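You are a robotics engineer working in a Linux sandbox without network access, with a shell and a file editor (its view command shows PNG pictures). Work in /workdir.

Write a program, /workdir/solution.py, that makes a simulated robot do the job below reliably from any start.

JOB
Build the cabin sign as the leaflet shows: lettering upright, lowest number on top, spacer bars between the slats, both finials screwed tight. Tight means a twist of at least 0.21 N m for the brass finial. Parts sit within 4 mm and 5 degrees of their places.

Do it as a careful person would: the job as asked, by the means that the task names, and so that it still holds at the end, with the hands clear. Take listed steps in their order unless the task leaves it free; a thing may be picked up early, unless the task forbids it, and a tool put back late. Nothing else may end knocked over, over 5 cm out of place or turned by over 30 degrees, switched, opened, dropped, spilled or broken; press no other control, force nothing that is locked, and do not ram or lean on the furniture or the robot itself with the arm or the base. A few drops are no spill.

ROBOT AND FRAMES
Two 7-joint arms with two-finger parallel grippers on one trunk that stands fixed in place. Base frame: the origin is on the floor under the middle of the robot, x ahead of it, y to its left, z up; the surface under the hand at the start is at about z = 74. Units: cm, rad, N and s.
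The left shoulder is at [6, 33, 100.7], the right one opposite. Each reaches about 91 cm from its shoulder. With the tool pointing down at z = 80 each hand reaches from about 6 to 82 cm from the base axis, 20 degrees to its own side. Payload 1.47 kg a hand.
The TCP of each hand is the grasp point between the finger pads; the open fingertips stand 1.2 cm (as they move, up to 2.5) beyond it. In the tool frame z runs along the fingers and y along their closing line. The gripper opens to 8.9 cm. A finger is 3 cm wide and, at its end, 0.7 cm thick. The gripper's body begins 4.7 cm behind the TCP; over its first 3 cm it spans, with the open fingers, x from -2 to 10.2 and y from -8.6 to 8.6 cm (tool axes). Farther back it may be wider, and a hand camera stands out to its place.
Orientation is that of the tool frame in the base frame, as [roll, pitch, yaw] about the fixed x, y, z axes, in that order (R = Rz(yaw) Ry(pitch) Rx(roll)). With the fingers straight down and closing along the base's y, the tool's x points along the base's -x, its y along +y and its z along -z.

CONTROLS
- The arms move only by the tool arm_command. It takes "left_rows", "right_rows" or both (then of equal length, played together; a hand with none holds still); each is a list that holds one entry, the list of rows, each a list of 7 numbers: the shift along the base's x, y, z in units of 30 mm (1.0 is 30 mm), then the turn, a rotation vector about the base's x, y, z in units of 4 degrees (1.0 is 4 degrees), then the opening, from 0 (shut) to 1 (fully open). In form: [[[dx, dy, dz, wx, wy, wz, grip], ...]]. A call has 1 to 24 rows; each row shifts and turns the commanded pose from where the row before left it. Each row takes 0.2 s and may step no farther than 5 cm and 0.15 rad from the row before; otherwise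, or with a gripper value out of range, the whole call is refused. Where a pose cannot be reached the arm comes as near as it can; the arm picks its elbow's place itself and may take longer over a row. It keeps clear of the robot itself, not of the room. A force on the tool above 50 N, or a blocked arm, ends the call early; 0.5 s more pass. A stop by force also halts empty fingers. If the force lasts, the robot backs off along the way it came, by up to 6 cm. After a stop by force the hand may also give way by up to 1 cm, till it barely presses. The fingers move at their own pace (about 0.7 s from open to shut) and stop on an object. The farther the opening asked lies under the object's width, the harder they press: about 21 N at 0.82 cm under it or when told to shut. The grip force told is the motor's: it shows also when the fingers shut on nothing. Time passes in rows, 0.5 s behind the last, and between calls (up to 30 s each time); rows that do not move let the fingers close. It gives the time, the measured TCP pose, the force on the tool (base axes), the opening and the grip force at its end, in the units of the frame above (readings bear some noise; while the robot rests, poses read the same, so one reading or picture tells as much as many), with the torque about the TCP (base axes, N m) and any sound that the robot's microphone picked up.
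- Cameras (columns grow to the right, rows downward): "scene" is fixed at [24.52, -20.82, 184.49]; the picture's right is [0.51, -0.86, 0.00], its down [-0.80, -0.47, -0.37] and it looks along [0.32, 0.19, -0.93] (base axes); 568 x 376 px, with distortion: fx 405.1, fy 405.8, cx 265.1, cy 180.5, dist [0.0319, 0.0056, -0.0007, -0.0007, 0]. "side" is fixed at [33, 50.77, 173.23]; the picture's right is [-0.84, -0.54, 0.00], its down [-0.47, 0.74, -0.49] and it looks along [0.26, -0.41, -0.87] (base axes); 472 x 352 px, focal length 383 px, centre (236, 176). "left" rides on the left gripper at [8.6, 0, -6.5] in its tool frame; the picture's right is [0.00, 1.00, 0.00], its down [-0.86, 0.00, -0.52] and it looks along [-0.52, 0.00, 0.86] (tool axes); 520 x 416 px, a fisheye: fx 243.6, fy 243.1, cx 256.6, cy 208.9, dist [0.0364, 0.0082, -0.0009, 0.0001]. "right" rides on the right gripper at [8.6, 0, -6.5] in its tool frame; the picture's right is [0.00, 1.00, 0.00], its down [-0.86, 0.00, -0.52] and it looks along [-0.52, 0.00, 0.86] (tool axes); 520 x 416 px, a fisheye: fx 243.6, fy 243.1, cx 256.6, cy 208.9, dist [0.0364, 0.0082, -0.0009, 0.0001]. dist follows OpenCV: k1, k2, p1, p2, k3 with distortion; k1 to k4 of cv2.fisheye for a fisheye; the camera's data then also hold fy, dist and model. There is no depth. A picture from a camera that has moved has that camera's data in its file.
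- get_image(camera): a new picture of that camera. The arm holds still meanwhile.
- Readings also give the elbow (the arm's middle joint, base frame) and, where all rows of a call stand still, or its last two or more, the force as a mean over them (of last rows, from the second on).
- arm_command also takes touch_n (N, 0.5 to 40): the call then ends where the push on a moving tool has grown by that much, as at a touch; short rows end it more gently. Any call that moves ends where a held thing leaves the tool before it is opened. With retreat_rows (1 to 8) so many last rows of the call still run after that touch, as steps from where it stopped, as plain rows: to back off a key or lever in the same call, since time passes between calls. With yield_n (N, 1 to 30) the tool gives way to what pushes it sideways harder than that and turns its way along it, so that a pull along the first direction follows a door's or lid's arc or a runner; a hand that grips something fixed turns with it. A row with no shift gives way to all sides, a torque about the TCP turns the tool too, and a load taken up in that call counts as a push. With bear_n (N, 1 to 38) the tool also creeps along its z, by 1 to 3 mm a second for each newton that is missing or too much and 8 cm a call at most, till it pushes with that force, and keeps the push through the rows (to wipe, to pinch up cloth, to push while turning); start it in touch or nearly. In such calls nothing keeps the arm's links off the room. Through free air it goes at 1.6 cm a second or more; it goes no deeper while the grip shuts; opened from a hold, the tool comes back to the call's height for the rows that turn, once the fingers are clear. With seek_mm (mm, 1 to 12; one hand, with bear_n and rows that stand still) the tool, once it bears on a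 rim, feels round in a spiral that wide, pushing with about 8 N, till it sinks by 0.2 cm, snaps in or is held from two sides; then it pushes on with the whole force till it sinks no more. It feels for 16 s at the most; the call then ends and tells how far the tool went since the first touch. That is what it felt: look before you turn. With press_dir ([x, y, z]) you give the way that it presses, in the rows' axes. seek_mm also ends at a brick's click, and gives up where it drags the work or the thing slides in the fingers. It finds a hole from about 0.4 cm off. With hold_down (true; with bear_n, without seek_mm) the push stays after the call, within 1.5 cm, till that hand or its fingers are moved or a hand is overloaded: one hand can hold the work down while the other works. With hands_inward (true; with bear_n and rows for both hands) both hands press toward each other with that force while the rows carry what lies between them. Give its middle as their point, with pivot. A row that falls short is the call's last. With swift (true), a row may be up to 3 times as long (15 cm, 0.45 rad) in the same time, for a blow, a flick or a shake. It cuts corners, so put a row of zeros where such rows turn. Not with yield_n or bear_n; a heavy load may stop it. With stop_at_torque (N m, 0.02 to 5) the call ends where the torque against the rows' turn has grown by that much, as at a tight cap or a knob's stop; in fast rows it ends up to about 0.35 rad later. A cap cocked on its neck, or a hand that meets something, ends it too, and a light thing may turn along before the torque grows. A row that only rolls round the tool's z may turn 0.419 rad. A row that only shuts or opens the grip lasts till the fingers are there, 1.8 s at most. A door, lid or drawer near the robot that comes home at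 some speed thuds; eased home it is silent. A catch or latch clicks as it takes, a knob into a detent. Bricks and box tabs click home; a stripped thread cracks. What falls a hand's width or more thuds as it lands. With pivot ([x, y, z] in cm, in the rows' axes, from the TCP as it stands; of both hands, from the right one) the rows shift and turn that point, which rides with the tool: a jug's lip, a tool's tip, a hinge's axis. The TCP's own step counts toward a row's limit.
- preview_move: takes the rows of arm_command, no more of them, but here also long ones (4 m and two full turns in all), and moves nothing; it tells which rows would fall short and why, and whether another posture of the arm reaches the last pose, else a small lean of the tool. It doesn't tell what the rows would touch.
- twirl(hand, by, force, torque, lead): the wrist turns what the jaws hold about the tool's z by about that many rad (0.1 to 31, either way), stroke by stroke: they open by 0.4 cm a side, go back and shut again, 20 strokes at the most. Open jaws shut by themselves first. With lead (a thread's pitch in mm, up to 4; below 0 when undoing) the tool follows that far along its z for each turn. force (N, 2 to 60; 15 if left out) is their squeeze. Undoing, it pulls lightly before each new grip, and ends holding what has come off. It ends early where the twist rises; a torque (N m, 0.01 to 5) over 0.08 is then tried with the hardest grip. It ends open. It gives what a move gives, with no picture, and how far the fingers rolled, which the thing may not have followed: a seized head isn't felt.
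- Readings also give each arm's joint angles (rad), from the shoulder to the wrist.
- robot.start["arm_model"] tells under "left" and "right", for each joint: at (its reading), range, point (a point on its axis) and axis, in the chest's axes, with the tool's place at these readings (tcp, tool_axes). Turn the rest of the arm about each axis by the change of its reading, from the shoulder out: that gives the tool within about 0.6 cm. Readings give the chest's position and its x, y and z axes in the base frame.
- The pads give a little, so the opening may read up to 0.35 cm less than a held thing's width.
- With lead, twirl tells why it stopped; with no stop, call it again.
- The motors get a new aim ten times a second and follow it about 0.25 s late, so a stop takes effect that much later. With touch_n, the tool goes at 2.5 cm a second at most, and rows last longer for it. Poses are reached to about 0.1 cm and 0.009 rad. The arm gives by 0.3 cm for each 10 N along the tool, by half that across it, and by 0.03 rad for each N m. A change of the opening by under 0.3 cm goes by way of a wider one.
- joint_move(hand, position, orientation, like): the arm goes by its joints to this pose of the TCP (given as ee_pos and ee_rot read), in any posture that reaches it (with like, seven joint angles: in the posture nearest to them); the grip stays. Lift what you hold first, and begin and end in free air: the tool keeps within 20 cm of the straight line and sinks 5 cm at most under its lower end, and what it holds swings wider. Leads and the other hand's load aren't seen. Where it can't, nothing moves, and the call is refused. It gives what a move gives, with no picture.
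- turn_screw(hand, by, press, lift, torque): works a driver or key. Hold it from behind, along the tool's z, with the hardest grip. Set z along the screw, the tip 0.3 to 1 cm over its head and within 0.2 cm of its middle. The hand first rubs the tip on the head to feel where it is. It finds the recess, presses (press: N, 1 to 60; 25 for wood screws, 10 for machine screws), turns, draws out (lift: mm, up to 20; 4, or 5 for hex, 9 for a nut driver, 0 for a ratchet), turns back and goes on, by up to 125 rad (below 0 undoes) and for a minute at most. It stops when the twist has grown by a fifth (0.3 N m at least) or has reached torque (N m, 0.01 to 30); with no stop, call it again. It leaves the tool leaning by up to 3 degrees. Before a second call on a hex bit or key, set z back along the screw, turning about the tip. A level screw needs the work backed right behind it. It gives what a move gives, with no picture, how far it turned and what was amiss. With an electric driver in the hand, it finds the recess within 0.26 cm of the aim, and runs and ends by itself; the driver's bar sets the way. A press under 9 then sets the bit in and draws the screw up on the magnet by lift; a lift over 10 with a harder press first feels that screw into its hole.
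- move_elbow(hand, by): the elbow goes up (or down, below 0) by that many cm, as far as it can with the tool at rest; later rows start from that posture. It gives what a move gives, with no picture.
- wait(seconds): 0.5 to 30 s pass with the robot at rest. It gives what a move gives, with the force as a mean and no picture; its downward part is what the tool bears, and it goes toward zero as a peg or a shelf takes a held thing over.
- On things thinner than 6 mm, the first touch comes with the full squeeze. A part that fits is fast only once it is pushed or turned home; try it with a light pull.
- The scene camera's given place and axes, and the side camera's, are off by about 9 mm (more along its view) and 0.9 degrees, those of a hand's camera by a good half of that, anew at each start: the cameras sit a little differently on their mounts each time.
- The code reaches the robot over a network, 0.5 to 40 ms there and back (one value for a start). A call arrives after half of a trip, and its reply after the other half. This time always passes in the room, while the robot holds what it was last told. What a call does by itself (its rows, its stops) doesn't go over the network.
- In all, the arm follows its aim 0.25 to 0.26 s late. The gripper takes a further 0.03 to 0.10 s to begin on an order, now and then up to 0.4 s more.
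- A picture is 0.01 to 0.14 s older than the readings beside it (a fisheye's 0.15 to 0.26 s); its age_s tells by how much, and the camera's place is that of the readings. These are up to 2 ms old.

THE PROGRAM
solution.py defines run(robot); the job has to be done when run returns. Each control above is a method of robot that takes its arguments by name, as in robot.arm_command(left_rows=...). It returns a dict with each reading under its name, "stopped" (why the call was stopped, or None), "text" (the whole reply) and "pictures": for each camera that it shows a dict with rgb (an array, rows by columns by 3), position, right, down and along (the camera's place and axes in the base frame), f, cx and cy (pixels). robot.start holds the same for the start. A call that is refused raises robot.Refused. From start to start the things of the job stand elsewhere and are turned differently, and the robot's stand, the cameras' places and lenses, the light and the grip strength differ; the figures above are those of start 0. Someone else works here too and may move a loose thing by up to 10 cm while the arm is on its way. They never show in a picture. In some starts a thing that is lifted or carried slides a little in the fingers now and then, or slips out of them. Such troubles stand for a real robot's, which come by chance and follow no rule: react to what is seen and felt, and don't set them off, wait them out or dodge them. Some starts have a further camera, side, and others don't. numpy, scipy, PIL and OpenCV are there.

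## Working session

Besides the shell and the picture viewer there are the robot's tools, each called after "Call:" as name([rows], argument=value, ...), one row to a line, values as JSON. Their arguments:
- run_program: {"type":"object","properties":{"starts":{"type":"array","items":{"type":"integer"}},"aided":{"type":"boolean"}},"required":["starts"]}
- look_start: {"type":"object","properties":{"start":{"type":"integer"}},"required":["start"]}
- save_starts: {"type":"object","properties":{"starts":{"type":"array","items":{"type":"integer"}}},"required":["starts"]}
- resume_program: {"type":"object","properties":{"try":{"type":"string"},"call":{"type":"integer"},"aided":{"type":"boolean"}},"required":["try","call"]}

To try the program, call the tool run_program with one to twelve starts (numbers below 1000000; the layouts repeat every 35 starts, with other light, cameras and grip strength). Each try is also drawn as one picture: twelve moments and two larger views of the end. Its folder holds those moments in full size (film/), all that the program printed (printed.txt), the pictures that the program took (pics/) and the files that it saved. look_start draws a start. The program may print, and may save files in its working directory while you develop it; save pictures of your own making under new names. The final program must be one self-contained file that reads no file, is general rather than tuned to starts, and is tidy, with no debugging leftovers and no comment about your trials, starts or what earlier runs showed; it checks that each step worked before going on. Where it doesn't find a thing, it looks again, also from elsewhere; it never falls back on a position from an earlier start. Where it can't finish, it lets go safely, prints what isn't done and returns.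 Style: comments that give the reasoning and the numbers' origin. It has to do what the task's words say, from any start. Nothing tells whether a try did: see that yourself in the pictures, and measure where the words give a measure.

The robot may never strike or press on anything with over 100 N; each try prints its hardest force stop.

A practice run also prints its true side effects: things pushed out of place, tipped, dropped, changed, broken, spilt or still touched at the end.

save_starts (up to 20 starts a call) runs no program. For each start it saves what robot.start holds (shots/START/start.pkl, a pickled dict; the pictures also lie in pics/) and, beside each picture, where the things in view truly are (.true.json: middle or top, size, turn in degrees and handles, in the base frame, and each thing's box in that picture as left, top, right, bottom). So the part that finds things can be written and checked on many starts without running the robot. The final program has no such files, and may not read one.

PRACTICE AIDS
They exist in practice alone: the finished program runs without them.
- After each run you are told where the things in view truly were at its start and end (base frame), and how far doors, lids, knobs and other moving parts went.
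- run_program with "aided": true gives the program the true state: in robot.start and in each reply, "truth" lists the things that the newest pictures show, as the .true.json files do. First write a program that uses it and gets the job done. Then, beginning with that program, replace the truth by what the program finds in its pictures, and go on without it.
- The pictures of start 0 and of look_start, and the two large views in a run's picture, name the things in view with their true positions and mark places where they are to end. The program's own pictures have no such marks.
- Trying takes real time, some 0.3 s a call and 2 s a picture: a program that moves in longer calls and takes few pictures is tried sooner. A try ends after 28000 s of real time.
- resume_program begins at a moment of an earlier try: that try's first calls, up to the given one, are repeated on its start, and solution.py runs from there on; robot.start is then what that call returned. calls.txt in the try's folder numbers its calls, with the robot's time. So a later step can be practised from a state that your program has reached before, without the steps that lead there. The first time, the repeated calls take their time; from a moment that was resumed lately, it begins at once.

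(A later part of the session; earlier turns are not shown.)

```bash
cd /workdir && cat src/i_look.py src/l_site.py; cat dev/hooks.py dev/o.sh dev/ed.py
```

```text
# --------------------------------------------------------------------------------------
# Taking the cameras to where they can see.
# --------------------------------------------------------------------------------------
KIT = ["slat board", "spacer board", "plinth", "red", "green", "blue", "finial", "finial",
       "spacer", "spacer", "spacer", "rail", "post", "post", "black"]  # the easiest to tell first
# Views of the bench from 40 cm above it: the camera's x and y, its lean, and the picture's up.
# A camera sees 46 cm ahead and 60 cm to either side from there; three headings for each camera
# tell its mount's error from the things' places. The first views are placed from the robot's
# base, the others from the point between the boards.
FIRST_VIEWS = {"left": [((52, 22), (0, 0), 0), ((44, 30), (0, 0), -25)],
               "right": [((52, -20), (0, 0), 0), ((44, -30), (0, 0), 25)]}
BENCH_VIEWS = {"left": [((4, 2), (0.1, 0), -15), ((-4, 12), (0, 0.15), -75),
                        ((-2, 22), (0, 0), 80), ((-4, 42), (0, -0.1), -10)],
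               "right": [((10, -16), (0.1, 0.1), 15), ((-4, -28), (0, 0), -80),
                         ((-4, -48), (0, 0.1), 80), ((-2, -50), (0.1, 0), 0)]}


class Lookout(Cell):
    def look(self, arm):
        arm.settle()
        return View(arm, self.robot.get_image(camera=arm.side)["pictures"][arm.side])

    def tour(self, stations, origin):
        """Pictures from those of the stations that a free hand can get to."""
        views = []
        for arm in self.arms:
            for place, lean, up in stations[arm.side] * (not arm.held):
                along = np.r_[lean, -1]
                camera = pose(origin + (*place, TABLE_Z + 40), axes(along, np.cross(along, heading(up * DEG))))
                goal = camera @ inv(MOUNT)
                q, good = arm.chain.solve(goal)
                if good[0] and arm.chain.room(q)[0] > 0.05 and arm.clearance(q, self.obstacles(), FULL_GAP)[0] > 1:
                    with contextlib.suppress(NoWay):
                        self.travel(arm, goal, q[0])
                        arm.fingers(FULL_GAP)
                        views.append(self.look(arm))
        return views

    def aim_camera(self, arm, spots, distance, wish, keep_off=()):
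        """Takes a camera to where it sees the spots from about this distance. wish gives the
        cost of each direction from the spots to the camera."""
        middle = np.mean(spots, 0)
        bearing, rise, far, roll = np.reshape(np.meshgrid(
            np.arange(0, 360, 20) * DEG, np.array([25, 40, 55, 72]) * DEG, [1, 1.25, 1.6],
            np.arange(0, 360, 45) * DEG), (4, -1))
        out = np.c_[np.cos(bearing) * np.cos(rise), np.sin(bearing) * np.cos(rise), np.sin(rise)]
        cameras = np.tile(np.eye(4), (len(out), 1, 1))
        cameras[:, :3, 3] = middle + distance * far[:, None] * out
        # Tipped by 15 degrees, so that the spots show above the camera's own fingers.
        cameras[:, :3, :3] = Rotation.from_euler("ZYZ", np.c_[bearing, -np.pi / 2 - rise, roll]
                                                 ).as_matrix() @ rot(-15 * DEG * X)
        rays = unit((spots - cameras[:, None, :3, 3]) @ cameras[:, :3, :3])
        framed = (rays[..., 2] > 0.6) & (rays[..., 1] > -0.68) & (rays[..., 1] < 0.16)
        goals = cameras @ inv(MOUNT)
        q, good = arm.chain.solve(goals)
        cost = wish(out) + 1.5 * far - 6 * framed.mean(1) + 0.12 * norm(q - arm.q)
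        good &= arm.chain.room(q) > 0.1
        obstacles = self.obstacles(extra=[*self.bulk(arm.other), *keep_off])
        robot, choices = Boxes(arm.other.boxes()), []
        for k in sorted(np.flatnonzero(good), key=cost.item):
            if len(choices) < 25 and arm.clearance(q[k], obstacles, FULL_GAP, arm.load())[0] > 2.2:
                eye = cameras[k, :3, 3]
                choices.append((cost[k] + 6 * np.mean(robot.meet(eye, spots - eye) < 1), k))
        for _, k in sorted(choices)[:6]:
            path = self.route(arm, q[k], self.obstacles(extra=self.bulk(arm.other)))
            if path:
                self.follow(arm, path, goals[k])
                return arm.fingers(FULL_GAP)
        raise NoWay(f"the {arm.side} camera cannot get a view")

    def circle(self, spots, distance, count, arms=(), rise=0.8, facing=(0, 0, 0)):
        """Pictures of some spots from different sides, by the free hands, the nearer first.
        rise is the sine of the wanted elevation, facing a side that is preferred."""
        middle, views = np.mean(spots, 0), []

        def wish(out):
            alike = [out @ unit(view.eye - middle) for view in views]
            return (4 * np.max([np.zeros(len(out)), *alike], 0) + 3 * np.abs(out[:, 2] - rise)
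                    - 8 * np.minimum(out @ facing, 0.6))

        free = sorted((arm for arm in arms or self.arms if not arm.held), key=lambda arm: norm(arm.chain.shoulder - middle))
        for arm in free:
            with contextlib.suppress(NoWay):
                if len(views) < count and not arm.other.held and norm(arm.other.tool[:3, 3] - middle) < 45:
                    self.park(arm.other)
                while len(views) < count:
                    self.aim_camera(arm, spots, distance, wish)
                    views.append(self.look(arm))
        if not views:
            raise Trouble("no camera can get a view")
        return views

    def on_bench(self, points):
        """Where things are sought: over the table and a hand's width beyond its front."""
        x, y, _ = (points - self.middle).T
        return ((x > TABLE_FRONT - 8) & (x < TABLE_BACK - 8) & (np.abs(y) < TABLE_HALF_WIDTH + 5)
                & (Boxes(self.room).distance(points) > -0.5))

    def survey(self):
        """Finds the whole kit, and with it how the cameras sit on their mounts."""
        def ahead(points):
            return (np.abs(points[:, 0] - 52) < 34) & (np.abs(points[:, 1]) < 65)

        def heavy_things(views):
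            # Until the cameras are known, edges are some pixels off, so any merit will do.
            found = []
            for kind in KIT[:3]:
                found.append(find(kind, views, found, ahead, least=-1))
                if not found[-1]:
                    raise Lost(f"the {kind} is nowhere to be seen")
            return found

        # A hand may start under a shelf of the rack, so it comes inward before it rises.
        for arm in self.arms:
            _, y, z = arm.tool[:3, 3]
            for way in ((np.clip(y, -35, 35) - y) * Y, max(TABLE_Z + 33 - z, 0) * Z):
                if norm(way) > 1:
                    arm.line(shifted(arm.tool, way), pace=0.5, touch_n=SNAG)
        views = self.tour(FIRST_VIEWS, RANDOM.normal(0, 1, 3))
        self.furnish(*(board.T for board in heavy_things(views)[:2]))
        views += self.tour(BENCH_VIEWS, self.middle)
        heavy = heavy_things(views)
        fit(heavy, views, heavy, (12, 9, 6, 4, 3, 2), calibrate=True)
        self.things, missing = [], []
        for kind in KIT:
            thing = find(kind, views, self.things, self.on_bench)
            self.things += [thing] * bool(thing)
            missing += [Thing(kind, pose(self.middle))] * (not thing)
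        fit(self.things, views, self.things, (3, 2), calibrate=True)
        # What was found early may have been misled by things found since.
        for thing in self.things:
            near = best_views(thing.T, views)
            if support(thing, near, self.things) < 0.6:
                merit, _ = trial(thing.kind, thing.T, near, self.besides(thing))
                self.refind(thing, views, merit)
        self.things += missing
        for thing in missing:
            self.seek(thing)
        self.furnish(self.named("slat board")[0].T, self.named("spacer board")[0].T)
        self.unseen = []
        # Slanting views tell a camera's error along its axis from its arm's error in height.
        for arm in self.arms[::-1]:
            with contextlib.suppress(Trouble):
                views += self.circle(carry(self.plinth.T, CORNERS * PLINTH / 2), 27, 2, [arm], rise=0.6)
        for thing in self.things:
            thing.sure = orient(thing, views, self.things) and thing.level
        fit(self.things, views, self.things, (4, 3, 2, 1.5), calibrate=True)

    def refind(self, thing, views, least=0.35):
        found = find(thing.kind, views, self.besides(thing), self.on_bench, least)
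        if found:
            thing.local, thing.level = found.T, found.level
            thing.sure = orient(thing, views, self.things)
        return bool(found)

    def review(self, views, wanted):
        """Brings all that the pictures show up to date. Returns whether the one wanted was seen."""
        def in_view(thing):
            return sum(view.sees(thing.skin())[1].mean() > 0.85
                       and norm(view.eye - thing.T[:3, 3]) < 55 for view in views) > 1

        before = {thing: thing.T for thing in self.things}
        shown = [thing for thing in self.things
                 if not thing.holder and not thing.built and (thing is wanted or in_view(thing))]
        lost = [thing for thing in shown
                if not track(thing, best_views(thing.T, views), self.things)]
        lost = [thing for thing in lost if not self.refind(thing, views)]
        for part in self.things:
            if part.built:  # it goes where the plinth goes
                part.local = self.plinth.T @ inv(before[self.plinth]) @ part.T
            elif apart(before[part], part.T)[0] > 0.5:
                part.sure = False
        for post in self.named("post", built=True):
            if in_view(post) and not track(post, views, self.things):
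                found = find("post", views, self.besides(post), self.on_bench, 0.45)
                if found and norm(found.T[:3, 3] - post.T[:3, 3]) > 2:
                    post.local = found.T  # it has been knocked out, and nothing holds the bars
                    for part in self.things:
                        if part.built and (part is post or part.kind != "post"):
                            part.built = part.level = part.sure = False
        print("   review", wanted, wanted.T[:3, 3], wanted.level, "lost", *lost)
        return wanted not in lost

    def seek(self, thing):
        """Looks for a thing around where it was last, then all over the bench. Returns the
        pictures."""
        ring = [thing.T[:3, 3] * [1, 1, 0] + TABLE_Z * Z + 15 * heading(k * np.pi / 3) for k in range(6)]
        views = self.circle(np.array(ring), 40, 3)
        if not self.review(views, thing):
            views += self.tour(FIRST_VIEWS, np.zeros(3)) + self.tour(BENCH_VIEWS, self.middle)
            if not self.review(views, thing):
                raise Lost(f"the {thing} is nowhere to be seen")
        return views

    def study(self, thing):
        """A closer look at a thing that leans, has moved, or has not shown its groove or text."""
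        views = self.circle(carry(thing.T, CORNERS * thing.shape.half), 27, 3)
        merit, fitted = trial(thing.kind, thing.T, views, self.besides(thing))
        if merit > 0.35:
            thing.local, thing.level = fitted.T, fitted.level
        if self.refind(thing, views, max(merit + 0.03, 0.35)) or track(thing, views, self.things):
            orient(thing, views, self.things)
            thing.sure = True
        else:
            self.seek(thing)


# --------------------------------------------------------------------------------------
# Drawing the plinth within reach.
# --------------------------------------------------------------------------------------
# The plinth is wider than the fingers open, so it is pinched between a mortise and the outside.
# It follows like a trailer whose axle is this far behind the mortise.
TRAIL = 23.0
TOW_LIMIT = 22.0  # N; the plinth slides at 5 to 8


def pinches(end):
    """Holds of the plinth by one end, as (tool pose, width). A finger is wider than the
    mortise, so the hand leans, and the finger's lowest corner is at the mortise's mouth."""
    mouth = end * SPAN * X + PLINTH[2] / 2 * Z
    for out, side, lean in itertools.product((end * X, Y, -Y), (1, -1), (-50, -40, -30, 30, 40, 50)):
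        width = np.abs(out) @ PLINTH / 2 - out @ mouth - MORTISE / 2
        turn = axes(-Z, side * np.cross(Z, out))
        # Off the middle by so much, the corner gets deepest before its two edges meet the rim.
        aside = np.sign(lean) * np.cos(2 * lean * DEG) * MORTISE / 2 * turn[:, 0]
        corner = pose(mouth + out * (MORTISE + width) / 2 - aside, turn @ rot(lean * DEG * Y))
        yield corner @ pose((np.sign(lean) * FINGER_HALF_WIDTH, 0, -TIP)), width


class Site(Hands):
    def upright_reach(self):
        """How far from its shoulder a hand gets, pointing down, above the finished sign."""
        radii, top = np.arange(40, 90, 0.5), TABLE_Z + 28
        foot = self.left.chain.shoulder * [1, 1, 0]
        near = np.array([pointing_down(foot + (radius, 0, top)) for radius in radii])
        return radii[self.strokes(self.left, near, pose(3 * Z) @ near)[1]].max()

    def awkwardness(self, ends, margin):
        """For N pairs of mortises: about how many extra handlings a sign on them takes."""
        shares = 0.5 + np.array([-SPAN, SPAN, -8, 8, -3, 3])[:, None] / (2 * SPAN)
        points = ends[:, :1] + shares * (ends[:, 1:] - ends[:, :1])
        beyond = np.array([norm((points - arm.chain.shoulder)[..., :2]) for arm in self.arms])
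        beyond += margin - self.upright_reach
        studs, off_centre, centre = beyond[..., :2], beyond[..., 2:].min(2), beyond[..., 4:].min(2)
        # A finial needs an upright hand; it lies on the left, and else goes by way of the table.
        # A bar is held near its middle, or less well off centre, or goes from hand to hand.
        never = np.maximum(np.c_[studs.min(0), off_centre.min(0)], 0).sum(1)
        return ((studs[0] > 0).sum(1) + (centre > 0).sum(0) + 2 * (off_centre > 0).sum(0)
                + 10 * (never > 0) + never)

    def room_maps(self):
        """Over the table in steps of 1 cm from (0, -100): the distances to its front edge, to
        what has to stay where it is, and to the loose parts."""
        x, y = np.meshgrid(np.arange(130.0), np.arange(-100.0, 100))
        points = np.c_[x.ravel(), y.ravel(), np.full(x.size, TABLE_Z)]
        fixed = [self.room[-1], *(box for kind in COVERED for box in self.named(kind)[0].boxes())]
        loose = [box for part in self.loose for box in part.boxes()]
        return np.dstack([x - self.front + 1.5] + [
            np.min([Boxes(boxes).distance(points + z * Z) for z in (0.5, 2, 3.5)], 0).reshape(x.shape)
            for boxes in (fixed, loose)])

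    def next_pull(self, clearing_cost):
        """The first of up to three pulls that make the work easiest (beam search): the pairs
        of mortises along it, the towed one first. None if the plinth is best left alone."""
        def room(ends):
            along = unit(ends[:, 1] - ends[:, 0])[:, None]
            points = ends.mean(1)[:, None] + rim[:, :1] * along + rim[:, 1:2] * np.cross(Z, along)
            return sample(maps, points[..., :2] + (0, 100)).min(1)

        maps, rim = self.room_maps(), skin((np.eye(4), PLINTH / 2 * [1, 1, 0]), 2.0)
        ends = carry(self.plinth.T, [[SPAN * X, -SPAN * X]])
        needed = np.clip(room(ends) - 0.2, (-99, 0.1, 0.1), 1.5)
        best, plans, spent = (self.awkwardness(ends, 1.0)[0], None), [None], np.zeros(1)
        for _ in range(3):
            origin, end, way = np.reshape(np.mgrid[:len(ends), :2, :24], (3, -1))
            steps = np.array([heading(k * 15 * DEG) for k in range(24)])[way]
            path = [np.stack([ends[origin, end], ends[origin, 1 - end]], 1)]
            blocked, costs = np.zeros((len(origin), 3), bool), []
            for length in range(1, 21):
                towed, other = path[-1].transpose(1, 0, 2)
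                back = unit(TRAIL * unit(other - towed) - steps)
                path.append(np.stack([towed + steps, towed + steps + 2 * SPAN * back], 1))
                blocked |= room(path[-1]) < needed
                costs.append(spent[origin] + 0.8 + length / 20 + blocked @ (99, 99, clearing_cost)
                             + 99 * (length < 3))
            path, costs = np.array(path), np.array(costs)
            totals = costs.ravel() + self.awkwardness(path[1:].reshape(-1, 2, 3), 2.5)
            kept = np.argsort(totals + RANDOM.random(len(totals)) * (totals > totals.min()) * 3)[:60]
            last, which = np.unravel_index(kept, costs.shape)
            plans = [path[:n + 2, k] if plans[origin[k]] is None else plans[origin[k]]
                     for n, k in zip(last, which)]
            ends, spent = path[last + 1, which], costs[last, which]
            best = min(best, (totals.min(), plans[0]), key=operator.itemgetter(0))
            DEBUG.append(("pull", round(totals.min(), 2), round(best[0], 2), *ends[0, :, :2]))
        return best[1]

    def tow(self, end, poses):
        """Takes the plinth by one end, and draws it through these poses."""
        plinth, options, obstacles = self.plinth, [], self.obstacles([self.plinth])
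        way = np.array([shifted(poses[0], STAND_OFF * Z), *poses, shifted(poses[-1], STAND_OFF * Z)])
        for arm, (hold, width) in itertools.product(self.arms, pinches(end)):
            postures, good = self.strokes(arm, way @ hold, way @ hold)
            postures = postures[:, 0]
            if good.all() and np.abs(np.diff(postures, axis=0)).max() < 0.6:
                room = arm.clearance(postures, obstacles, width + 1.2).min()
                cost = 1 / arm.chain.room(postures).min() + 3 / room + 1 / postures[:, 3].min()
                options += [(cost, arm, hold, width, postures)] * int(room > 1.2)
        if not options:
            raise NoWay("no hand can tow the plinth")
        _, arm, hold, width, postures = min(options, key=operator.itemgetter(0))
        self.handled = plinth
        self.travel(arm, way[0] @ hold, postures[0], postures)
        if not track(plinth, [self.look(arm)], self.things) or strayed(poses[0], plinth.T):
            raise Trouble("the plinth is not where it was")
        arm.fingers(width + 1.2)
        arm.correct(shifted(plinth.T @ hold, 1.5 * Z))
        arm.line(shifted(plinth.T @ hold, -2 * Z), pace=0.15, touch_n=TOUCH)
        print("   hooked", arm.side, hold[:3, 2], arm.tool[:3, 3] - (plinth.T @ hold)[:3, 3], arm.force)
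        if arm.tool[2, 3] < (plinth.T @ hold)[2, 3] - 0.7:
            arm.line(shifted(arm.aim, 0.2 * Z))  # the fingers grow by that much as they shut
            arm.fingers(0)
            print("   pinched", arm.gap, width, arm.force)
            tools = poses @ hold
            stopped = arm.rows([(B[:3, 3] - A[:3, 3], rotvec(B[:3, :3] @ A[:3, :3].T))
                                for A, B in zip(tools, tools[1:])], touch_n=TOW_LIMIT)
            print("   towed", stopped, arm.tool[:3, 3] - tools[-1, :3, 3], arm.gap, arm.force, arm.moment)
            plinth.local = poses[norm(tools[:, :2, 3] - arm.tool[:2, 3]).argmin()]
            arm.fingers(width + 1.0)
            arm.aim = arm.tool.copy()
        arm.glide(shifted(arm.aim, STAND_OFF * Z), pace=1.0)

    def prepare_site(self):
        """Draws the plinth as near as the work needs, with loose parts taken out of its way."""
        clearing_cost = 2.0
        for _ in range(8):
            path = self.next_pull(clearing_cost)
            if path is None:
                return
            sense = np.sign((path[0, 0] - path[0, 1]) @ self.plinth.T[:3, 0])
            poses = np.array([pose(ends.mean(0), axes(Z, sense * (ends[0] - ends[1]))) for ends in path])
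            swept = [(T, PLINTH / 2) for T in poses]
            in_way = [part for part in self.loose if Boxes(swept[1:]).distance(part.skin()).min()
                      < min(Boxes(swept[:1]).distance(part.skin()).min() - 0.3, 0.5)]
            if in_way:
                try:
                    self.put_aside(in_way[0], [(T, half + 2) for T, half in swept])
                except NoWay:
                    if in_way[0].holder or clearing_cost > 2:
                        raise
                    clearing_cost = 99
                continue
            print(f"drawing the plinth {norm(path[-1, 0] - path[0, 0]):.0f} cm nearer")
            self.tow(sense, poses)
            self.seek(self.plinth)
            print("   towed from", *path[0, :, :2], "aim", *path[-1, :, :2], "got", *carry(self.plinth.T, [sense * SPAN * X, -sense * SPAN * X])[:, :2])

# ---- DEV ONLY: hooks ----
import builtins as _b, traceback as _tb, base64 as _b64, zlib as _zl
np.set_printoptions(precision=2, suppress=True, linewidth=200)
_REC=[None]; _OUT=[None]; _T0=_time.time()
def print(*a, **k):
    n=_REC[0].n if _REC[0] else 0
    _b.print(f'[{n} {_time.time()-_T0:.0f}s]',*a,file=_OUT[0],flush=True)
    if a and isinstance(a[0],str) and not a[0].startswith(' ') and _OUT[0]: _b.print(f'[{n}]',*[str(x)[:150] for x in a])
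class _Dbg(list):
    def append(s,x): print('      dbg',*x)
DEBUG=_Dbg()
def CHECKPOINT(c,tag):
    st=dict(things=[(t.kind,t.local.tolist(),t.holder and t.holder.side,t.level,bool(t.sure),t.built) for t in c.things],
            arms=[(a.bias.tolist(),a.aim.tolist(),a.grip,(a.camera.fix.tolist(),a.camera.offset.tolist(),[x.tolist() for x in a.sightings]),{k:v for k,v in _START[0]['pictures'][a.side].items() if k in('f','fy','cx','cy','dist')},a.camera.size,a.tool.tolist()) for a in c.arms],
            start={k:_START[0][k] for k in('arm_model','chest position','chest axes')})
    print('  == checkpoint',tag)
    if _REC[0]: _REC[0].note('ck',(tag,_REC[0].n,st))
_START=[None]
def RESTORE(c):
    if not _STATE: return
    for a,(b,aim,g,fix,_,_,tool) in zip(c.arms,_STATE['arms']):
        a.bias=np.array(b); a.aim=np.array(aim); a.grip=g; a.camera.fix,a.camera.offset=np.array(fix[:2]); a.sightings=list(np.array(fix[2])); a.tool=np.array(tool)
    for kind,T,h,level,sure,built in _STATE['things']:
        t=Thing(kind,np.array(T)); t.level,t.sure,t.built=level,sure,built
        if h: t.holder=getattr(c,h); t.holder.held=t
        c.things.append(t)
    c.furnish(c.named('slat board')[0].T,c.named('spacer board')[0].T); c.unseen=[]
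_run=run
def run(robot):
    _OUT[0]=open('out.txt','w')
    if _STATE:
        robot.start.update(_STATE['start'])
        robot.start['pictures']={s:dict(a[4],rgb=np.zeros((*a[5][::-1],3),np.uint8)) for s,a in zip(('left','right'),_STATE['arms'])}
    _START[0]=robot.start
    r=_REC[0]=Recorder(robot); r.n=_CALL0; r.note('state',(_STATE,_CALL0))
    try: _run(r)
    except Exception as e: print(' '+_tb.format_exc()[-2500:]); print('CRASH',repr(e))
    print('end; cpu %.0f s, wall %.0f s'%(_time.process_time(),_time.time()-_T0))
_look=Lookout.look
def _look2(c,arm):
    v=_look(c,arm)
    if _REC[0]: _REC[0].note('look',(_REC[0].n,[(t.kind,t.local.tolist(),t.holder and t.holder.side,t.level,bool(t.sure),t.built) for t in c.things],[(a.camera.fix,a.camera.offset,np.array(a.sightings[:14])) for a in c.arms],[a.bias.tolist() for a in c.arms]))
    return v
Lookout.look=_look2
class _Cap(BaseException): pass
_TROUBLES=[0]
_recover=Builder.recover
def _recover2(c):
    _TROUBLES[0]+=1
    if _TROUBLES[0]>9 or _REC[0].n-_CALL0>1100: raise RuntimeError('dev cap')
    return _recover(c)
Builder.recover=_recover2
#!/bin/bash
# o.sh RUN START [from-call] [d]
f=/workdir/runs/$(printf %03d $1)_start$2/out.txt
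awk -v a=${3:-0} -v b=${4:-99999} '/^\[/{n=substr($1,2)+0} n>=a&&n<=b' $f | if [ -n "$5" ]; then cat; else grep -v ' dbg '; fi | grep -v '^  ' | sed 's/ [0-9]*s\]/]/; s/  */ /g' | cut -c1-170
def sub(path,old,new,count=1):
    p='/workdir/src/'+path.removesuffix('.py')+'.py'; s=open(p).read()
    assert s.count(old)>=1,(path,old[:60]); assert count!=1 or s.count(old)==1,('many',path,old[:60])
    open(p,'w').write(s.replace(old,new))
def fun(path,name,new):
    """replaces a whole def (or class) by name; new='' deletes it"""
    import re
    p='/workdir/src/'+path.removesuffix('.py')+'.py'; L=open(p).read().split('\n')
    ks=[k for k,l in enumerate(L) if re.match(r'\s*(def|class) '+name+r'\b',l)]; assert len(ks)==1,(path,name,ks)
    a=ks[0]; ind=len(L[a])-len(L[a].lstrip()); b=a+1
    while b<len(L) and (not L[b].strip() or len(L[b])-len(L[b].lstrip())>ind): b+=1
    while not L[b-1].strip(): b-=1
    while L[a-1].strip().startswith('@'): a-=1
    if not new:
        while not L[a-1].strip(): a-=1
    L[a:b]=new.strip('\n').split('\n') if new else []
    open(p,'w').write('\n'.join(L))
```

```bash
cd /workdir && for s in 70 73 61 65; do echo == $s; grep -E "twirl|twist|built|holds a|pull|thread|end;" runs/023_start$s/out.txt | tail -48 | grep -v dbg | sed 's/ [0-9]*s\]/]/; s/  */ /g' | cut -c1-190 | grep -vE "twist \[" | tail -22; done
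```

```text
== 70
[231] built True [-0.01 0.04 -0.11] [-0. 0.07 0.16]
[265] built True [ 0.03 -0.03 -0. ] [ 0. -0.18 0.13]
[301] built True [-0. -0.04 -0.04] [-0. -0.02 0.2 ]
[334] built True [-0.01 -0.01 0.05] [ 0. -0.08 0.1 ]
[367] built True [-0.03 0.03 -0.17] [0. 0.1 0.08]
[401] built True [ 0.02 0.02 -0.03] [-0. -0.2 0.03]
[435] built True [ 0.03 0. -0.13] [-0. 0.06 0.01]
[470] built True [0.05 0.03 0.02] [ 0. -0.01 0.28]
[498] pull 1.02 [-0.12 0.76 -4.43]
[503] twirl None 15.882 None [0.06 0.04 0.81]
[504] twirl None 15.708 None [-0.11 0.16 0.7 ]
[505] twirl the twist at the wrist rose to the torque asked for 1.501 None [-0.16 0.13 0.69]
[513] the finial holds a twist of 0.39 N m
[516] built True [-0. -0.04 0. ] [-0. 0. -0.]
[600] pull 0.79 [-0.06 2.24 -6.04]
[605] twirl None 15.882 None [ 0.09 -0.15 0.84]
[606] twirl None 15.708 None [ 0.2 -0.2 0.72]
[607] twirl the twist at the wrist rose to the torque asked for 0.541 None [ 0.14 -0.17 0.79]
[626] the finial holds a twist of 0.28 N m
[629] built True [ 0.05 -0.14 -0. ] [-0. 0. -0.]
[629] the sign is built
[631] end; cpu 157 s, wall 1186 s
== 73
[488] the finial holds a twist of 0.29 N m
[491] built True [-0.01 0.08 0. ] [-0. -0. -0.]
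[520] pull 0.91 [ 0.34 0.53 -4.66]
[525] twirl None 16.057 None [0.76 0.56 0.7 ]
[526] twirl None 15.708 None [0.62 0.52 0.49]
[527] twirl the twist at the wrist rose to the torque asked for 0.716 None [0.71 0.47 0.47]
[539] the finial holds a twist of 0.32 N m
[542] built False [0.59 0.49 0. ] [ 0. -0. -0.]
[566] twirl the twist at the wrist rose to the torque asked for 0.017 None [ 0.04 -0.01 0.97]
[585] the finial holds a twist of 0.28 N m
[589] built True [-0. -0.12 0. ] [-0. -0. 0.]
[589] the sign is built
[591] end; cpu 133 s, wall 1140 s
== 61
[178] built True [-0.05 0.04 0.05] [ 0.15 0.07 -0.28]
[212] built True [0.01 0.04 0.01] [ 0. 0.77 -0.17]
[246] built True [ 0.04 -0. -0.01] [ 0. -0.02 0.3 ]
[288] built True [ 0.03 -0.02 -0.16] [-0. -0.19 -0.14]
[320] built True [ 0. -0.03 -0.01] [-0. 0.08 0.18]
[362] built True [-0.02 -0. -0.04] [-0. 0.18 0.12]
[395] built True [0.04 0. 0.06] [0. 0. 0.08]
[429] built True [ 0.01 -0.01 -0.13] [0. 0.26 0.14]
[462] built False [-0.19 -0.36 0.03] [-0. 0.16 0.71]
[476] built True [0.04 0.05 0.06] [-0. 0.07 -0.21]
[510] pull 0.63 [-0.05 0.01 -4.07]
[515] twirl None 15.533 None [-0.05 -0.05 0.72]
[516] twirl the twist at the wrist rose to the torque asked for 17.104 None [ 0.09 -0.08 0.62]
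[526] the finial holds a twist of 0.31 N m
[529] built True [-0.04 -0.03 0. ] [-0. -0. -0.]
[581] pull 0.68 [-1.19 2.81 -4.35]
[586] twirl None 19.024 None [-0.08 -0.06 0.76]
[587] twirl the twist at the wrist rose to the torque asked for 13.788 None [-0.16 -0.12 0.64]
[598] the finial holds a twist of 0.34 N m
[601] built True [-0.05 -0.17 -0. ] [-0. -0. 0.]
[601] the sign is built
[603] end; cpu 147 s, wall 1107 s
== 65
[544] twirl None 15.359 None [-0.02 -0.73 0.81]
[545] twirl the twist at the wrist rose to the torque asked for 1.117 None [ 0.01 -0.78 0.83]
[564] the finial holds a twist of only 0.20 N m
[583] twirl the twist at the wrist rose to the torque asked for 0.035 None [0.02 0. 0.97]
[592] the finial holds a twist of 0.34 N m
[596] built True [-0.03 -0.03 -0. ] [-0. 0. -0.]
[653] pull 0.65 [-0.36 0.1 -4.18]
[658] twirl None 15.882 None [-0.62 0.31 0.88]
[659] twirl None 16.057 None [-0.77 0.32 0.73]
[660] twirl the twist at the wrist rose to the torque asked for 0.716 None [-0.78 0.29 0.76]
[666] the finial holds a twist of 0.33 N m
[669] built False [-0.63 0.13 0. ] [ 0. -0. 0.]
[687] twirl the twist at the wrist rose to the torque asked for 0.297 None [-0.05 0.06 0.91]
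[696] the finial holds a twist of 0.32 N m
[700] built True [-0.05 0.02 0. ] [-0. -0. 0.]
[700] the sign is built
[701] end; cpu 138 s, wall 1225 s
```

```bash
cd /workdir && cat src/e_cell.py src/g_fit.py
```

```text
# --------------------------------------------------------------------------------------
# The work cell: what stands where, and how an arm gets about without touching it.
# --------------------------------------------------------------------------------------
# The bench's furniture in cm from the point midway between the two boards, a few cm larger
# than it measures, since the boards lie up to 2 cm off their usual spots.
TABLE_FRONT, TABLE_BACK, TABLE_HALF_WIDTH = -20.0, 58.0, 59.0
FURNITURE = [((TABLE_FRONT - 4, -63, TABLE_Z - 6), (62, 63, TABLE_Z)),  # table top
             ((31, -46, 104), (62, 14, 140)),  # wall shelf with its brackets and basket
             ((27, -75, 148), (62, 45, 190)),  # upper shelf
             ((57, -90, 60), (70, 90, 190)),  # wall
             ((-90, -100, 40), (12, -60, 190))]  # rack
# The plate that both arms stand on, and the pole between them, in the base frame.
ROBOT_BODY = [((-20, -48, 60), (15, 48, 76)), ((-12, -5, 74), (2, 5, 190))]


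def pointing_down(point, yaw=0.0):
    return pose(point, axes(-Z, heading(yaw)))


class Cell:
    def __init__(self, robot):
        self.robot = robot
        self.left, self.right = self.arms = [Arm(robot, "left"), Arm(robot, "right")]
        self.left.other, self.right.other = self.right, self.left
        self.things = []
        self.middle = None
        # Until the bench has been seen, keep off the rack's side and above anything on the bench.
        self.room = [box_between(*ends) for ends in (*ROBOT_BODY, ((-40, -90, 40), (75, -48, 190)))]
        self.unseen = [box_between((18, -70, 60), (110, 75, TABLE_Z + 22.6))]

    def furnish(self, slat_board, spacer_board):
        """Places the furniture and the leaflet, once the boards' poses are known."""
        self.middle = (slat_board[:3, 3] + spacer_board[:3, 3]) / 2 * [1, 1, 0]
        del self.room[len(ROBOT_BODY):]
        self.room += [box_between(self.middle + low, self.middle + high) for low, high in FURNITURE]
        # The leaflet, 42 cm wide and 30 cm long, leans back by 29 degrees from a line 19 to
        # 22 cm behind the spacer board's middle.
        foot = pose(spacer_board[:3, 3] * [1, 1, 0] + [18.0, 0, TABLE_Z], rot(29 * DEG * Y))
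        self.room.append((foot @ pose((4, 0, 14)), np.array([4, 24.5, 17.5])))

    def named(self, kind, built=None):
        return [thing for thing in self.things if thing.kind == kind and built in (None, thing.built)]

    @property
    def plinth(self):
        return self.named("plinth")[0]

    @property
    def front(self):
        return self.middle[0] + TABLE_FRONT

    @property
    def loose(self):
        """The parts that lie about."""
        return [thing for thing in self.things
                if thing.kind not in HEAVY and not thing.built and not thing.holder]

    def sign_box(self, half_width):
        """The room above the plinth that the sign takes."""
        half = np.array([SPAN + POST_WIDTH / 2, half_width, (POST_HEIGHT + STUD_LENGTH) / 2])
        return self.plinth.T @ pose((PLINTH[2] / 2 + half[2]) * Z), half

    def besides(self, thing):
        return [other for other in self.things if other is not thing]

    def obstacles(self, without=(), extra=()):
        """Everything but the arms, the things in the hands and those named."""
        skip = [*without, self.left.held, self.right.held]
        boxes = [box for thing in self.things if thing not in skip for box in thing.boxes()]
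        return Boxes(self.room + self.unseen + boxes + list(extra))

    @staticmethod
    def bulk(arm):
        return arm.boxes() + (arm.held.boxes() if arm.held else [])

    @staticmethod
    def way_is_free(arm, a, b, obstacles):
        """Checks the straight way in joint space. It has to keep 2 cm off things, less only
        near an end that is closer than that itself."""
        # No joint moves any point of hand or load faster than these radii.
        travel = np.abs(b - a) @ [70, 70, 35, 55, 35, 40, 17]
        postures = np.linspace(a, b, int(travel / 4) + 3)
        load = arm.load()
        first, last = arm.clearance(postures[[0, -1]], obstacles, arm.gap, load)
        gone = np.linspace(0, travel, len(postures))
        needed = np.minimum(2.0, np.minimum(first + 0.04 * gone, last + 0.04 * gone[::-1]) - 0.3)
        order = sorted(range(1, len(postures) - 1), key=lambda k: (k % 8 != 4, k % 2))
        return all(arm.clearance(postures[k], obstacles, arm.gap, load)[0] >= needed[k]
                   for k in order)

    def route(self, arm, goal, obstacles):
        """Postures that lead to the posture goal: the shortest free path over a few raised
        and drawn-in versions of its ends (Dijkstra, checking edges only when they are due)."""
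        nodes = [arm.q, goal]
        for q in (arm.q, goal, (arm.q + goal) / 2):
            T = arm.chain.forward(q)[0][0]
            inward = unit((arm.chain.shoulder + 30 * X - T[:3, 3]) * [1, 1, 0])
            moves = [up * Z + back * inward
                     for up, back in ((7, 0), (15, 0), (26, 0), (8, 8), (18, 10), (28, 16), (5, 20))]
            moves += [-10 * T[:3, 2], 12 * inward - 10 * T[:3, 2], 4 * Z - 14 * X]
            raised, good = arm.chain.solve([shifted(T, move) for move in moves], q)
            nodes += list(raised[good & (arm.chain.room(raised) > 0.03)])
            nodes.append(np.array([wrap(q[0] + q[2]) / 2, -0.5, 0, 1.9, 0, 1.7, q[6]]))
        roomy = arm.clearance(np.array(nodes), obstacles, arm.gap, arm.load()) > 2.0
        roomy[:2] = True
        # A load is kept over the table if that can be done.
        overboard = arm.chain.forward(nodes)[0][:, 0, 3] < (self.front + 8 if arm.held else -99)
        queue, done = [(0.0, [0])], set()
        while queue:
            cost, path = heapq.heappop(queue)
            here = path[-1]
            if here in done or (here and not self.way_is_free(arm, nodes[path[-2]], nodes[here],
                                                               obstacles)):
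                continue
            if here == 1:
                return [nodes[k] for k in path[1:]]
            done.add(here)
            for k in np.flatnonzero(roomy):
                step = 1 + norm(nodes[k] - nodes[here]) + 5 * overboard[k]
                heapq.heappush(queue, (cost + step, path + [k]))
        return None

    def travel(self, arm, goal, q, sweep=()):
        """Takes the tool to the pose goal in the posture q. If the other arm is in the way of
        that, or of the postures in sweep that are to follow, it is parked first, and if the two
        are entangled, both are."""
        for yielding in (None, arm.other, arm, arm.other):
            if yielding is arm or (yielding and not yielding.held):
                with contextlib.suppress(NoWay):
                    self.park(yielding)
            other = self.bulk(arm.other)
            room = arm.clearance(np.array([q, *sweep]), Boxes(other), arm.gap, arm.load()).min()
            path = room > (0.5 if yielding else 1.5) and self.route(arm, q, self.obstacles(extra=other))
            if path:
                return self.follow(arm, path, goal)
        raise NoWay(f"no free way for the {arm.side} arm")

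    @staticmethod
    def follow(arm, path, goal):
        """joint_move refuses ways that stray 20 cm from the straight line or sag 5 cm, so
        legs that come near that are halved, and so are long legs that it refuses anyway."""
        path = list(path)
        while path:
            tools = arm.chain.forward(np.linspace(arm.q, path[0], 9))[0]
            points = tools[:, :3, 3]
            strays = norm(points - np.linspace(points[0], points[-1], 9)).max()
            sags = min(points[0, 2], points[-1, 2]) - points[:, 2].min()
            if strays < 14 and sags < 3 and arm.swing(path[0], tools[-1] if path[1:] else goal):
                path.pop(0)
            elif norm(path[0] - arm.q) > 0.3:
                path.insert(0, (arm.q + path[0]) / 2)
            else:
                raise NoWay(f"the {arm.side} arm cannot go the way that was planned")

    def park(self, arm):
        """Draws a hand back to its own side, high above the table."""
        obstacles = self.obstacles(extra=self.bulk(arm.other))
        side = np.sign(arm.chain.shoulder[1])
        for x, y in ((30, 48), (30, 42), (28, 36), (26, 31)):
            goal = pointing_down((x, side * y, 114))
            q = arm.chain.solve(goal)[0][0]
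            if arm.clearance(q, obstacles, FULL_GAP, arm.load())[0] > 3:
                if apart(arm.tool, goal)[0] < 1:
                    return
                path = self.route(arm, q, obstacles)
                if path:
                    return self.follow(arm, path, goal)
        raise NoWay(f"the {arm.side} arm cannot draw back")



# --------------------------------------------------------------------------------------
# Fitting known shapes to the edges in several pictures at once.
# --------------------------------------------------------------------------------------
class Trace:
    """The edges that one thing should show in one picture."""

    def __init__(self, view, thing, known):
        self.view, self.thing = view, thing
        if thing.kind == "stud":  # it is part of a post, which must not seem to hide it
            known = [other for other in known if other.kind != "post"]
        T, known = view.place_of(thing), dict.fromkeys([thing, *known])
        points, along, out = thing.shape.outline(carry(inv(T), view.eye))
        uv, shown = view.sees(carry(T, points))
        run = (view.project(carry(T, points + 0.01 * along)) - uv) / 0.01
        shown &= norm(run) > 2  # pixels to the cm; less means that the edge is seen end on
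        sights = carry(T, points + 0.05 * out) - view.eye
        shown[shown] = view.boxes(known).meet(view.eye, sights[shown]) > 1
        self.points, out, self.uv, self.run = points[shown], out[shown], uv[shown], unit(run[shown])
        across = self.run[:, ::-1] * [1, -1]
        beside = carry(T, self.points + 0.3 * out)
        self.across = across * np.sign(((view.project(beside) - self.uv) * across).sum(1))[:, None]
        # From close by, edges are blurred and every error looms larger, so all lengths in the
        # picture count in units of this many pixels.
        self.zoom = np.hypot(1, 16 / norm(sights[shown]))[:, None]
        self.under = (out @ T[2, :3] < -0.4) & (thing.holder is None)
        self.at_end = np.abs(out @ thing.shape.long_axis) > 0.5
        # The rim: where the thing's own colour should end.
        colour = thing.shape.colour
        alike = [other for other in known if other.shape.colour == colour]
        own = Boxes([(pose(middle), half) for middle, half, c in thing.shape.boxes if c == colour])
        self.rim = view.boxes(alike).meet(view.eye, beside - view.eye) > 9
        self.rim &= (own.distance(self.points) < 0.01) | (thing.kind in ("finial", "stud"))

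    def profile(self, image, steps):
        lines = self.uv[:, None] + np.asarray(steps)[:, None] * (self.zoom * self.across)[:, None]
        return sum(sample(image, lines + k * self.run[:, None]) for k in (-1, 0, 1)) / 3

    def agreement(self):
        """Per point, half for the thing's colour ending there and half for a crisp edge.
        Edges inside the rim have only their crispness to show."""
        chance = self.profile(self.view.chance[self.thing.shape.colour], (-3, -1.8, 2, 3.5))
        self.match(2)
        crisp = self.weight * np.exp(-norm((self.found - self.uv) / self.zoom) ** 2)
        ends = chance @ [0.5, 0.5, -0.5, -0.5]
        return np.where(self.rim, np.where(self.under, ends, (ends + crisp) / 2), 1.5 * np.minimum(crisp, 0.5))

    def match(self, reach):
        """Finds each point's edge within so many pixels across it: the steepest change of
        colour, preferably near, and on the rim preferably where the thing's colour ends."""
        steps = np.arange(-reach - 1, reach + 1.1, 0.5)
        colours = self.profile(self.view.image, steps)
        slope = ndimage.gaussian_filter1d(norm(colours[:, 2:] - colours[:, :-2]), 0.8, axis=1)
        before, here, after, steps = slope[:, :-2], slope[:, 1:-1], slope[:, 2:], steps[2:-2]
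        chance = self.view.chance[self.thing.shape.colour]
        ends = np.clip(self.profile(chance, steps - 2) - self.profile(chance, steps + 2), 0, 1)
        # Inner edges are too easily taken for wood grain until the pose is nearly right.
        trust = np.minimum(np.where(self.rim, 0.2, 0.5 if reach < 4 else 0.1)[:, None] + 1.2 * ends, 1)
        merit = (here > after) * (here >= before) * here * trust * np.exp(-(steps / reach) ** 2)
        best = np.arange(len(merit)), merit.argmax(1)
        a, b, c = before[best], here[best], after[best]
        offset = steps[best[1]] + np.clip((a - c) / np.minimum(a - 2 * b + c, -1e-6), -1, 1) / 4
        self.found = self.uv + offset[:, None] * self.zoom * self.across
        # Slopes under 2 grey levels a pixel are grain.
        self.weight = (merit[best] > 0) * np.clip((b - 2) / 10, 0, 1) * trust[best]
        # A lower edge is often lost in shade, and must not take the upper one's place then.
        off = (self.found[:, None] - self.uv) / self.zoom
        taken = ((np.abs((off * self.run).sum(2)) < 8) & (np.abs(self.run @ self.run.T) > 0.95)
                 & (np.abs((off * self.across).sum(2)) < np.abs(offset)[:, None] + 0.7) & ~self.under)
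        self.weight *= np.where(self.under, 0.5 * ~taken.any(1), 1)

    def equations(self):
        """The misses, and their slopes for small moves of the thing, the view and the camera."""
        view, across = self.view, self.across / self.zoom
        T = view.T
        M = inv(T) @ view.place_of(self.thing)
        seen = carry(M, self.points)
        uv = view.camera.pixels(seen + 1e-3 * np.eye(4, 3)[:, None])
        slope = ((uv[:3] - uv[3]) * across).sum(2).T / 1e-3
        own, shift, turn = slope @ M[:3, :3], -slope, -np.cross(seen, slope)
        return ((self.found - uv[3]) * across).sum(1), {
            self.thing: np.hstack([own, np.cross(self.points, own)]), view: np.hstack([shift, turn]),
            view.camera: np.hstack([shift, turn, shift @ T[:3, :3].T, turn @ T[:3, :3].T])}


def stiffness(thing):
    """How firmly a fit holds each of a thing's six freedoms at its value, in square pixels
    per square cm or rad. What rests level can only slide and turn on its support, and what is
    held between the pads (to 0.03 cm and 0.005 rad). A round thing's turn doesn't show."""
    if thing.holder:
        pinched = np.abs(thing.local[1, :3]) > 0.7
        firm = np.r_[1 + 1e3 * pinched, 30 + 4e4 * ~pinched]
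    else:
        upright = np.abs(thing.T[2, :3]) > 0.7
        firm = np.r_[1 + 1e5 * upright * thing.level, 30 + 1e7 * ~upright * thing.level]
    if thing.kind == "post" and thing.built:
        firm = np.array([200, 200, 1e5, 5e4, 5e4, 1e4])  # its mortise allows 0.1 cm and 3 degrees
    elif thing.built:
        firm[3] = 1e7  # grooves and studs leave a bar no room to roll
    if thing.kind in ("finial", "stud"):
        firm = np.r_[(10, 10, 40, 1e3, 1e3) if thing.holder else np.maximum(firm[:5], 10), 1e7]
    return firm


def fit(things, views, known, reaches, calibrate=False, nudge=False):
    """Moves the things until their edges lie on those in the pictures (Gauss-Newton with
    Cauchy weights, matching anew for each reach). If asked, the cameras' errors are found
    too, or each view may give a little, so that things are measured against each other."""
    firmness = {thing: stiffness(thing) for thing in things}
    for view in views:
        if calibrate:  # mounts are off by about 0.5 cm and 0.01 rad, footings by a fifth of it
            firmness[view.camera] = np.repeat([3, 1e4, 75, 2e5], 3)
        if nudge:  # 0.06 cm and 0.001 rad remain after that
            firmness[view] = np.repeat([300, 1e6], 3)
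    ends = np.cumsum([len(values) for values in firmness.values()])
    slots = dict(zip(firmness, np.split(np.arange(ends[-1]), ends)))
    firm, moved = np.concatenate(list(firmness.values())), np.zeros(ends[-1])
    for reach in reaches:
        traces = [Trace(view, thing, known) for view in views for thing in things]
        traces = [trace for trace in traces if len(trace.uv)]
        for trace in traces:
            trace.match(reach)
        for tolerance in (reach / 2, reach / 3, reach / 4):
            H, b = np.diag(firm), -firm * moved
            for trace in traces:
                miss, slopes = trace.equations()
                weight = trace.weight / (1 + (miss / tolerance) ** 2)
                own = np.concatenate([slots[key] for key in slopes if key in slots])
                J = np.hstack([slopes[key] for key in slopes if key in slots])
                H[np.ix_(own, own)] += J.T @ (J * weight[:, None])
                b[own] += J.T @ (weight * miss)
            step = np.linalg.solve(H, b)
            moved += step
            for key, own in slots.items():
                key.move(step[own])


def edge_marks(thing, views, known):
    """For a thing's edge points in view: their agreement, which of them are on its rim, and
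    which at its ends."""
    traces = [Trace(view, thing, known) for view in views]
    return [np.concatenate(column)
            for column in zip(*((trace.agreement(), trace.rim, trace.at_end) for trace in traces))]


def support(thing, views, known):
    """From 0 to 1: how much of a thing's rim the pictures show where it is believed to be."""
    marks, rim, _ = edge_marks(thing, views, known)
    return marks[rim].sum() / (rim.sum() + 8)  # a handful of points prove nothing
```

```bash
cd /workdir && ls runs/023_start73 | head -20; ls runs/023_start73/film | head -30; tail -c 1500 runs/023_start73/printed.txt; ls dev; du -sh runs; df -h . | tail -1
```

```text
calls.txt
film
film.png
log.pkl
out.txt
pics
printed.txt
solution.py
00_0s.png
01_42s.png
02_80s.png
03_127s.png
04_180s.png
05_256s.png
06_319s.png
07_447s.png
08_618s.png
09_877s.png
10_986s.png
11_1156s.png
[143] the post did not go in; trying again
[488] the finial holds a twist of 0.29 N m
[539] the finial holds a twist of 0.32 N m
[542] the finial is not seen to sit in its place
[585] the finial holds a twist of 0.28 N m
[589] the sign is built
[591] end; cpu 133 s, wall 1140 s
ba.py
base.py
build.py
calls.py
colours.py
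det.py
dims.py
ed.py
fake.py
fit0.py
gmm.py
hooks.py
label.py
logs.py
mont.py
o.sh
off.py
rec.py
relabel.py
rerun.py
see.py
show.py
surv.py
text.py
truth.py
xarm.py
zoom.py
3.9G	runs
/dev/vda        252G  5.5G   76G   7% /
```

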